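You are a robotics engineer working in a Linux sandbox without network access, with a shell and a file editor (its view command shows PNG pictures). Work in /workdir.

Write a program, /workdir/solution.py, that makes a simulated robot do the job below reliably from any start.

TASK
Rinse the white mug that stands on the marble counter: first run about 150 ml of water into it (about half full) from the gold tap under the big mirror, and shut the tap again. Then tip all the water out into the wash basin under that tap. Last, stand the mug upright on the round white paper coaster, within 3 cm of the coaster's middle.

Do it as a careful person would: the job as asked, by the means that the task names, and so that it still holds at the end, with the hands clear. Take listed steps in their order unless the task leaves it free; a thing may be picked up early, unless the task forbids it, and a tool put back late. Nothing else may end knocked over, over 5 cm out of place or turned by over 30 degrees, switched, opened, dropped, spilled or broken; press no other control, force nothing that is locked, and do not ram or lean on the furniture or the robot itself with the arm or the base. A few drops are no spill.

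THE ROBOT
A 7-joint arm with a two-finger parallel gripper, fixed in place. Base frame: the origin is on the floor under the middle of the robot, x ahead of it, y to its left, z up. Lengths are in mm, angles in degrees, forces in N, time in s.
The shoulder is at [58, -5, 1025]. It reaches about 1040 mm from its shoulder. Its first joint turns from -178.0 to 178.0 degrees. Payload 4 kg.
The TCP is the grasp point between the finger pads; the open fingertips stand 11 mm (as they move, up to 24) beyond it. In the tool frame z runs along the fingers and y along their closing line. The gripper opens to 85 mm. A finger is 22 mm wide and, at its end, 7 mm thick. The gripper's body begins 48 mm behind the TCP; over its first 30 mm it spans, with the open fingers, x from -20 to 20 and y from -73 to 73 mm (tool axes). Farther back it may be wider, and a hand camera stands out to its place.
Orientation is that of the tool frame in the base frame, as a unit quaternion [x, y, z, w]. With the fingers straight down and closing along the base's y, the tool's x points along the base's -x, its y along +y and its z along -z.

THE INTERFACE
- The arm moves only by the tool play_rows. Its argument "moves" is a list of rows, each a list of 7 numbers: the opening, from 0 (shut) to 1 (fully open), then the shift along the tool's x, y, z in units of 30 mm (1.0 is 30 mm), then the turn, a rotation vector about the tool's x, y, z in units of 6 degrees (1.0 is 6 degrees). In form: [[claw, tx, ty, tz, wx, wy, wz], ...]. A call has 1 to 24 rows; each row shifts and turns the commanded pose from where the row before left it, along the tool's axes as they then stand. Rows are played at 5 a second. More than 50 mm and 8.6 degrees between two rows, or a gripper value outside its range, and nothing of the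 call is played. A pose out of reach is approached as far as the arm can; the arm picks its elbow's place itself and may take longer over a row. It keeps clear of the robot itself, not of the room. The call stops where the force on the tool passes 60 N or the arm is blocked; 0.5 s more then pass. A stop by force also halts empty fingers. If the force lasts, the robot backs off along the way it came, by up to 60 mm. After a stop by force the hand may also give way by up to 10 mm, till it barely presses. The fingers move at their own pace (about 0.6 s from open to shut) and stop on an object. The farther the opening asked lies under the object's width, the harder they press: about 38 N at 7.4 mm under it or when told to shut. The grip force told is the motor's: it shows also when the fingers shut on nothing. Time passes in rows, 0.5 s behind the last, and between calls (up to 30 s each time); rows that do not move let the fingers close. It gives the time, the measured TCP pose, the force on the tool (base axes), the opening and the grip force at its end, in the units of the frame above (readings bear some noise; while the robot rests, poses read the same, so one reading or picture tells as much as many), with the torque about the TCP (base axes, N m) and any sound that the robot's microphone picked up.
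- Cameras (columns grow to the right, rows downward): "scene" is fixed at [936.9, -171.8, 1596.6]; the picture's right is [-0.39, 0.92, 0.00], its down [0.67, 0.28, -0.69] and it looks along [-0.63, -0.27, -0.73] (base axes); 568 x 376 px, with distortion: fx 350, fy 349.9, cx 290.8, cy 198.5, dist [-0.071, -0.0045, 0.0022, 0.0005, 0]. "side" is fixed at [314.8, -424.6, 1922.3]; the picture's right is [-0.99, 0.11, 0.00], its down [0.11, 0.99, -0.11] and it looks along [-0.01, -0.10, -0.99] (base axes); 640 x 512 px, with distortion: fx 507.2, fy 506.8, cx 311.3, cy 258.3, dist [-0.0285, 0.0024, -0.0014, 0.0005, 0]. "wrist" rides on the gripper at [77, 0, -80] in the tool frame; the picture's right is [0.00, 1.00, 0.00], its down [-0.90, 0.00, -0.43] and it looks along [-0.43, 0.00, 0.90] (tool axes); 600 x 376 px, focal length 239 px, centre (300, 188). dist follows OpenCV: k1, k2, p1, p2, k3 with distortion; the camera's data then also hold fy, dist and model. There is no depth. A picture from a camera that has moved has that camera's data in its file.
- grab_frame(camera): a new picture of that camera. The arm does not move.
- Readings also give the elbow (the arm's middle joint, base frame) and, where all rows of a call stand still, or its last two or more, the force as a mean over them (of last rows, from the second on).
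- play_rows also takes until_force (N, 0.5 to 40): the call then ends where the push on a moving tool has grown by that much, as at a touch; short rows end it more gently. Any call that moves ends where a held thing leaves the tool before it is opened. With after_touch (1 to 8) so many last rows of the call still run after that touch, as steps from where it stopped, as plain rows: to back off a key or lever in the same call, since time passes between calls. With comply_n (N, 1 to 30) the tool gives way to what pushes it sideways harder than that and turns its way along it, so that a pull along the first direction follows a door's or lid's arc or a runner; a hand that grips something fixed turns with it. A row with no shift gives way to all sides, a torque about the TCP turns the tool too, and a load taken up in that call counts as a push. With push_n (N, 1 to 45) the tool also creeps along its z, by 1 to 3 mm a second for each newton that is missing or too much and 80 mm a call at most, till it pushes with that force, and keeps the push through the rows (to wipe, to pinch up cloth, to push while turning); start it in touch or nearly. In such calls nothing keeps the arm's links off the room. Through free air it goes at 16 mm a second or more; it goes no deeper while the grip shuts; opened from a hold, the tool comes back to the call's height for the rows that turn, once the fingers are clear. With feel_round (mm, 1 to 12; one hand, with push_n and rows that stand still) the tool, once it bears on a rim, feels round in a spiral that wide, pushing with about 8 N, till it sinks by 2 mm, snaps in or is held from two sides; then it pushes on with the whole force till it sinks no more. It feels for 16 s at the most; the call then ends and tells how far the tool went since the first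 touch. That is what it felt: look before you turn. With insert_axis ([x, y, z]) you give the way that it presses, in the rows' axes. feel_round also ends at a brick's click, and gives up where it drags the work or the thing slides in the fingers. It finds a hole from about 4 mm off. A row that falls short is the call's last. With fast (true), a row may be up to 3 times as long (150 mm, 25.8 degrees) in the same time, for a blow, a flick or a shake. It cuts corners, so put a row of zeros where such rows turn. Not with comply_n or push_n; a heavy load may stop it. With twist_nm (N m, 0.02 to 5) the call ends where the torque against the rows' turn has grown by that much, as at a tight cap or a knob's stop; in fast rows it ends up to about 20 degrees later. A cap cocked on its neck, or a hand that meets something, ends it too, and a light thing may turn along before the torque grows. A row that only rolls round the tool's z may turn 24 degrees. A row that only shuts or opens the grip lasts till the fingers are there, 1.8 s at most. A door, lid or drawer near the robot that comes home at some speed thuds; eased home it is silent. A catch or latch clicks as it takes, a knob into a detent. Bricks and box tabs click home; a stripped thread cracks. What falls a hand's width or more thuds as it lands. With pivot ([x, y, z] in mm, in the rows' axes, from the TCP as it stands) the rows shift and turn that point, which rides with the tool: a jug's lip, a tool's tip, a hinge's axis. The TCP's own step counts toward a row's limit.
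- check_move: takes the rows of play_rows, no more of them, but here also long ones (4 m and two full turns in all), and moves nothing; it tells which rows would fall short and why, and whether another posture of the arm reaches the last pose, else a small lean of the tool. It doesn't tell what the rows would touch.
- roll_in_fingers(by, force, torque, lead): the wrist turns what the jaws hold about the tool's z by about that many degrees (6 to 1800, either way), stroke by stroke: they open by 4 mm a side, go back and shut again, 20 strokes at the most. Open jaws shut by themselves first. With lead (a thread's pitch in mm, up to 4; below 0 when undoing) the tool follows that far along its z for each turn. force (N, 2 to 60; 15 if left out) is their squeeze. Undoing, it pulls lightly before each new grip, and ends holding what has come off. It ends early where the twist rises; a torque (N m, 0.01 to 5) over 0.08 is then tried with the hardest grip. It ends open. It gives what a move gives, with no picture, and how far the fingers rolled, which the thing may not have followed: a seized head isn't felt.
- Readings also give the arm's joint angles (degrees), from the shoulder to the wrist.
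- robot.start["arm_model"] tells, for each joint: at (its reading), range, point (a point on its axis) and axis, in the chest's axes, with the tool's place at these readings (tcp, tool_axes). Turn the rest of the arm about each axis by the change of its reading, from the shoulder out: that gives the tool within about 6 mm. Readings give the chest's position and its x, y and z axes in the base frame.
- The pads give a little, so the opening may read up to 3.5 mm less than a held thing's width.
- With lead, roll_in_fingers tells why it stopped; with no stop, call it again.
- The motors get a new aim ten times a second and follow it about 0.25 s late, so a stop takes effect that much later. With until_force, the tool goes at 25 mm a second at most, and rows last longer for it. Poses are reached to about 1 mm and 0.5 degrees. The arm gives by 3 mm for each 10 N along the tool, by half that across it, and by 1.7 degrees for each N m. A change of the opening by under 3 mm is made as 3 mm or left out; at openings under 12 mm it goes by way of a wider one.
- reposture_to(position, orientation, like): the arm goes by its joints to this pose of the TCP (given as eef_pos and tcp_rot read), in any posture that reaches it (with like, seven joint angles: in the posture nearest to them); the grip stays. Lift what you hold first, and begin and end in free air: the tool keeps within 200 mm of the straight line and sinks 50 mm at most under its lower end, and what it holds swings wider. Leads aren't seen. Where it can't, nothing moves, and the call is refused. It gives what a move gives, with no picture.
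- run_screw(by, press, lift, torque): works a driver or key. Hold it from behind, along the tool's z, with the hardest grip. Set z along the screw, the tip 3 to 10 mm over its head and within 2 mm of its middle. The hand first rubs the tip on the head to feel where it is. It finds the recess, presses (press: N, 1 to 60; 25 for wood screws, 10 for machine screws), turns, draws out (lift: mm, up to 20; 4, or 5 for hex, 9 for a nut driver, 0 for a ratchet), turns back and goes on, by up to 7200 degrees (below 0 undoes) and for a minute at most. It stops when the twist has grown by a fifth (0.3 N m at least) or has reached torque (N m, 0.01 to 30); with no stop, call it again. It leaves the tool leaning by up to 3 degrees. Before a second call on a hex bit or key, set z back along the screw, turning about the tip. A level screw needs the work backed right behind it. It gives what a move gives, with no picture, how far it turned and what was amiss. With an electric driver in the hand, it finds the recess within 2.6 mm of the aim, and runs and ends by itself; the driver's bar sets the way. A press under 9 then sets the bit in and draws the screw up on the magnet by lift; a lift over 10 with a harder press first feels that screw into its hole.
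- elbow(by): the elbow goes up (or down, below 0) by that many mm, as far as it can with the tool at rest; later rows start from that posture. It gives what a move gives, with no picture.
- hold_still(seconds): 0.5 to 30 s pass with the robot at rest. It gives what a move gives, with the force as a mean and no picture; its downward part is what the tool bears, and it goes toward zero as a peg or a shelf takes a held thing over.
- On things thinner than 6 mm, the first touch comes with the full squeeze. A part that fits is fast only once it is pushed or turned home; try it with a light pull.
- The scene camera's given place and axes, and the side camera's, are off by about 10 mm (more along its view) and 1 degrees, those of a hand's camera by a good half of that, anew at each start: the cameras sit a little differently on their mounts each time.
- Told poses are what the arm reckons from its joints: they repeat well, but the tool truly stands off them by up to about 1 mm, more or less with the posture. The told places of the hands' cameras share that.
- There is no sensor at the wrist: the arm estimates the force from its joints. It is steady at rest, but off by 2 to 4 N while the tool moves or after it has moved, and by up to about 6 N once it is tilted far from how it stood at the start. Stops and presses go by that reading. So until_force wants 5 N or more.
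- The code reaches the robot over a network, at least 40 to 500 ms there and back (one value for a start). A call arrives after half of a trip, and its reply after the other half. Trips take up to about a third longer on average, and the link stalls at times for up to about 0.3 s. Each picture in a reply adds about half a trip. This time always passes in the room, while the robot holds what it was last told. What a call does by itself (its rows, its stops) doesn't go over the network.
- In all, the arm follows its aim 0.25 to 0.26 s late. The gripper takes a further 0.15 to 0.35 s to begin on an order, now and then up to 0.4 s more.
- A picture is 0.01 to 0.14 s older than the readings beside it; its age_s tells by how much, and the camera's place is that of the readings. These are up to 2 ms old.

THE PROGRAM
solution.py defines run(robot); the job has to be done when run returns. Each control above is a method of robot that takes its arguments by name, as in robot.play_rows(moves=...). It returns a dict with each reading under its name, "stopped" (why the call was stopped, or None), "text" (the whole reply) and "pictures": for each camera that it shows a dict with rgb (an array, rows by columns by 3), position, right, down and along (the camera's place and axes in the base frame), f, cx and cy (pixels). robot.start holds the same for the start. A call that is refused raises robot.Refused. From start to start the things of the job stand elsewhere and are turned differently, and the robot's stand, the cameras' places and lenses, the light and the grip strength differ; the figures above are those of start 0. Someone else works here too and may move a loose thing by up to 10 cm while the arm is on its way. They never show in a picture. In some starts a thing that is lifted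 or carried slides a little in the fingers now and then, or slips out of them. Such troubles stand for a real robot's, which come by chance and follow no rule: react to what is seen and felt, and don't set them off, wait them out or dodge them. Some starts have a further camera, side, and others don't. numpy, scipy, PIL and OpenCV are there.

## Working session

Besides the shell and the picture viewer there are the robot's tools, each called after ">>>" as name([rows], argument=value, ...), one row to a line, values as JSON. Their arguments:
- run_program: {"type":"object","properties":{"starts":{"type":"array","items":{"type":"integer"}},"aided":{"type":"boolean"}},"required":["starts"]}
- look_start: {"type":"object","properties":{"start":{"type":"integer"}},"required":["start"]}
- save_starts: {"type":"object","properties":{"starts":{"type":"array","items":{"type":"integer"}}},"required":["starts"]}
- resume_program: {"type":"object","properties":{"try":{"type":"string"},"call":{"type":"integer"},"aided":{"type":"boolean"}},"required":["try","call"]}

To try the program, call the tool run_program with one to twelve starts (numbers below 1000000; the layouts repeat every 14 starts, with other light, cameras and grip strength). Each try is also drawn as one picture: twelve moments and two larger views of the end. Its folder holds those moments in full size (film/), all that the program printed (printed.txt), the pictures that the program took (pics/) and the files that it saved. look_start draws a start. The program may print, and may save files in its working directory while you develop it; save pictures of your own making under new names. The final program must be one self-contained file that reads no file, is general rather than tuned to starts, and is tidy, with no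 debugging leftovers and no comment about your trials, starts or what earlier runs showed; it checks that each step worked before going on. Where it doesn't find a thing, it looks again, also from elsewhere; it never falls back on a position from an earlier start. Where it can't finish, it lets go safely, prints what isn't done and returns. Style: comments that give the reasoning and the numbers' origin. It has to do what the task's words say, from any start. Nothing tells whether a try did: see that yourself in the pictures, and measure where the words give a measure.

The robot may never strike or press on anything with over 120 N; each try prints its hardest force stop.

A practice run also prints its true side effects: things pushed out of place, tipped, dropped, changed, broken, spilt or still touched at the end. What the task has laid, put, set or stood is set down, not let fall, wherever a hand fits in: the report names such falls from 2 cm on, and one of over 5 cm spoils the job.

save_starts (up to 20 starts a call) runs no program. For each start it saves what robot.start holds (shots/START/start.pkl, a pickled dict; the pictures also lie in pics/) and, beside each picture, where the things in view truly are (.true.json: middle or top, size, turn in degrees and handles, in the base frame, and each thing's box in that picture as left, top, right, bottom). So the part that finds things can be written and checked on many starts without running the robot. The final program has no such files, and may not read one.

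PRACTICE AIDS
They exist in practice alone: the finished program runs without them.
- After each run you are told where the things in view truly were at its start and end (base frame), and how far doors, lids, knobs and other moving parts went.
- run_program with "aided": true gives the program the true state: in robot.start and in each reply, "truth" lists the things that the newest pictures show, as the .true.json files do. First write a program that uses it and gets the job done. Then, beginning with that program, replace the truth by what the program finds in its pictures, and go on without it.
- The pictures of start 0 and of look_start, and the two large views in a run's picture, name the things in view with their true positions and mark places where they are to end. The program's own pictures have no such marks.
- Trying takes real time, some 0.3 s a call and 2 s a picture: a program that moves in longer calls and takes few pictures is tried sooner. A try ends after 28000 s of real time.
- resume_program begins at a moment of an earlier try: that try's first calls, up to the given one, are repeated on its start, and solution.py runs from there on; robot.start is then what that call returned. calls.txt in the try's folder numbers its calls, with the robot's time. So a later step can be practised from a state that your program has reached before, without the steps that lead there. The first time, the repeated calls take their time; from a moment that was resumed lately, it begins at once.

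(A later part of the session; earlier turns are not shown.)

View /workdir/view/a.png

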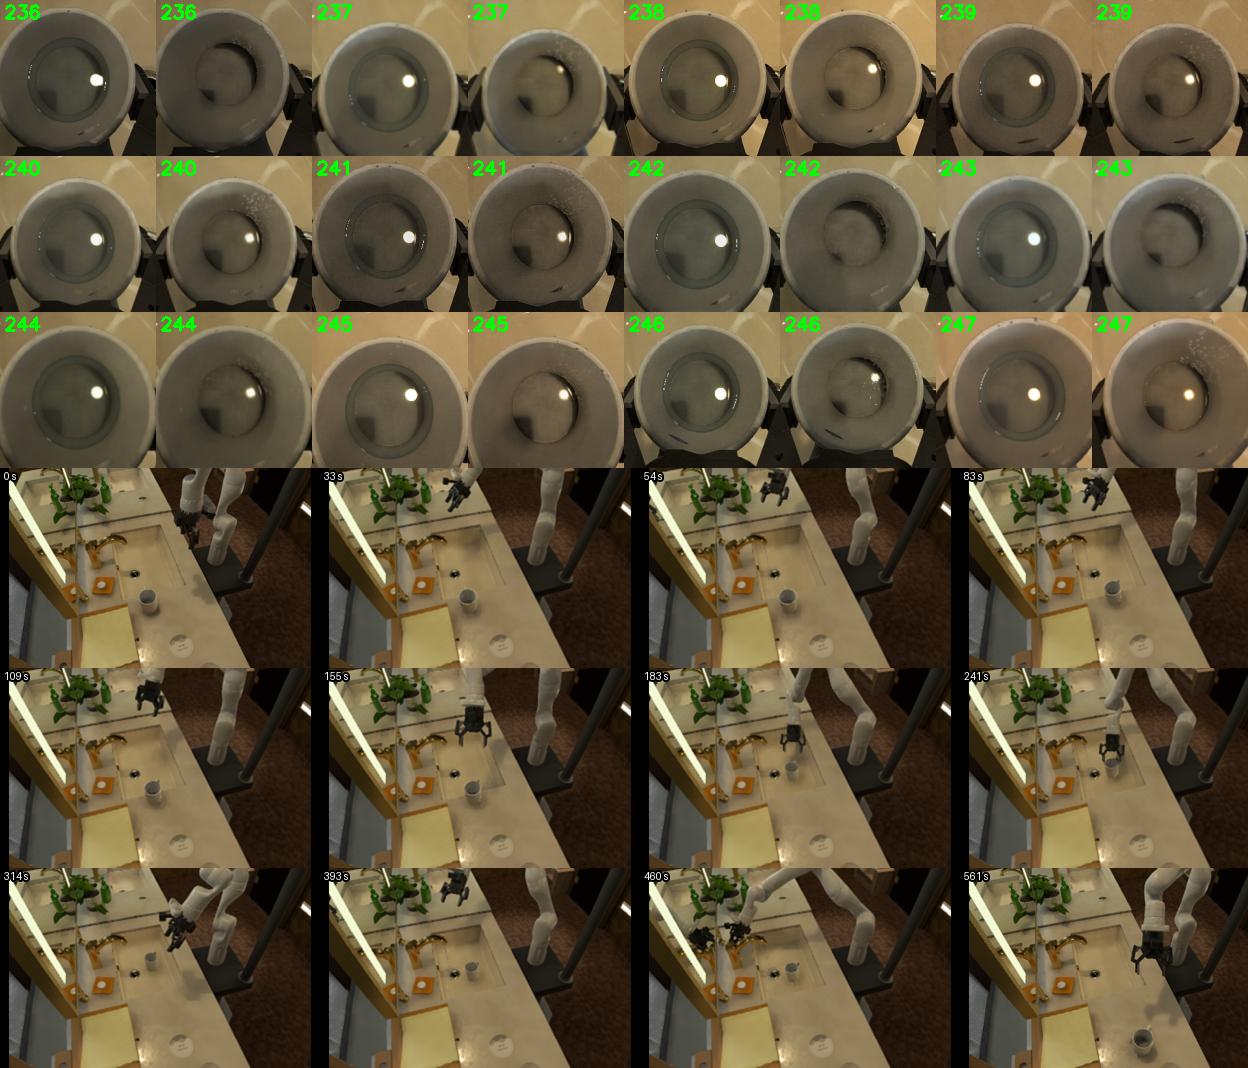

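```bash
cd /workdir && cmp solution.py dev/final_v3.py && echo same && python -c "import ast;ast.parse(open('solution.py').read());print('parses')" && wc -l solution.py && grep -nE "open\(|pickle|truth|np\.load|imwrite|imread|\.save\(" solution.py; grep -niE "start [0-9]+|trial|earlier run" solution.py; sed -n 1,40p solution.py
```

```text
same
parses
1632 solution.py
"""Rinse the white mug under the gold tap and stand it on the paper coaster.

The plug in the drain stands on edge right under the tap, so the mug cannot be
stood there. With one hand the order is therefore: open the tap, hold the mug in
the stream, stand it aside in the basin, shut the tap, take the mug again, tip
it out and stand it on the coaster.

Places are given in the room's frame, which is found anew from the pictures:
its origin is on the floor under the basin, x runs to the right along the
counter, y toward the mirror and z up. Lengths are in mm, angles in degrees.
"""
import copy
import time

import cv2
import numpy as np
from scipy.ndimage import maximum_filter
from scipy.optimize import least_squares
from scipy.spatial.transform import Rotation

UP = np.array([0.0, 0.0, 1.0])

# The build of the washstand, triangulated from wrist pictures to about 1 mm.
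COUNTER = 820.0                          # top of the marble
SEAM = 800.7                             # dark line where the basin meets the marble
FLOOR = 680.0                            # flat bottom of the basin
FRONT_Y = -368.3                         # front edge of the counter
JOINT_X = 372.0                          # dark joint between two slabs
OPENING = (-256.7, 256.7, -255.0, 77.0)  # cut-out for the basin: x from, to, y from, to
DRAIN, DRAIN_RADIUS = np.array([-4.5, -20.0, 678.0]), 20.9
KNOB = np.array([111.0, 174.0, 881.0])   # square, 50 mm wide; opens anticlockwise
STREAM = np.array([11.0, 2.0, 0.0])      # the water falls straight down here
SPOUT_TOP = 1000.0

# What the hand and the mug must keep out of: x from, to, y from, to, z from, to.
SOLIDS = np.array([
    (-2000, -240, FRONT_Y, 300, 0, COUNTER),  # the counter around the basin,
    (240, 2000, FRONT_Y, 300, 0, COUNTER),    # with its walls' inward slope added
    (-240, 240, FRONT_Y, -243, 0, COUNTER),
    (-240, 240, 65, 300, 0, COUNTER),
```

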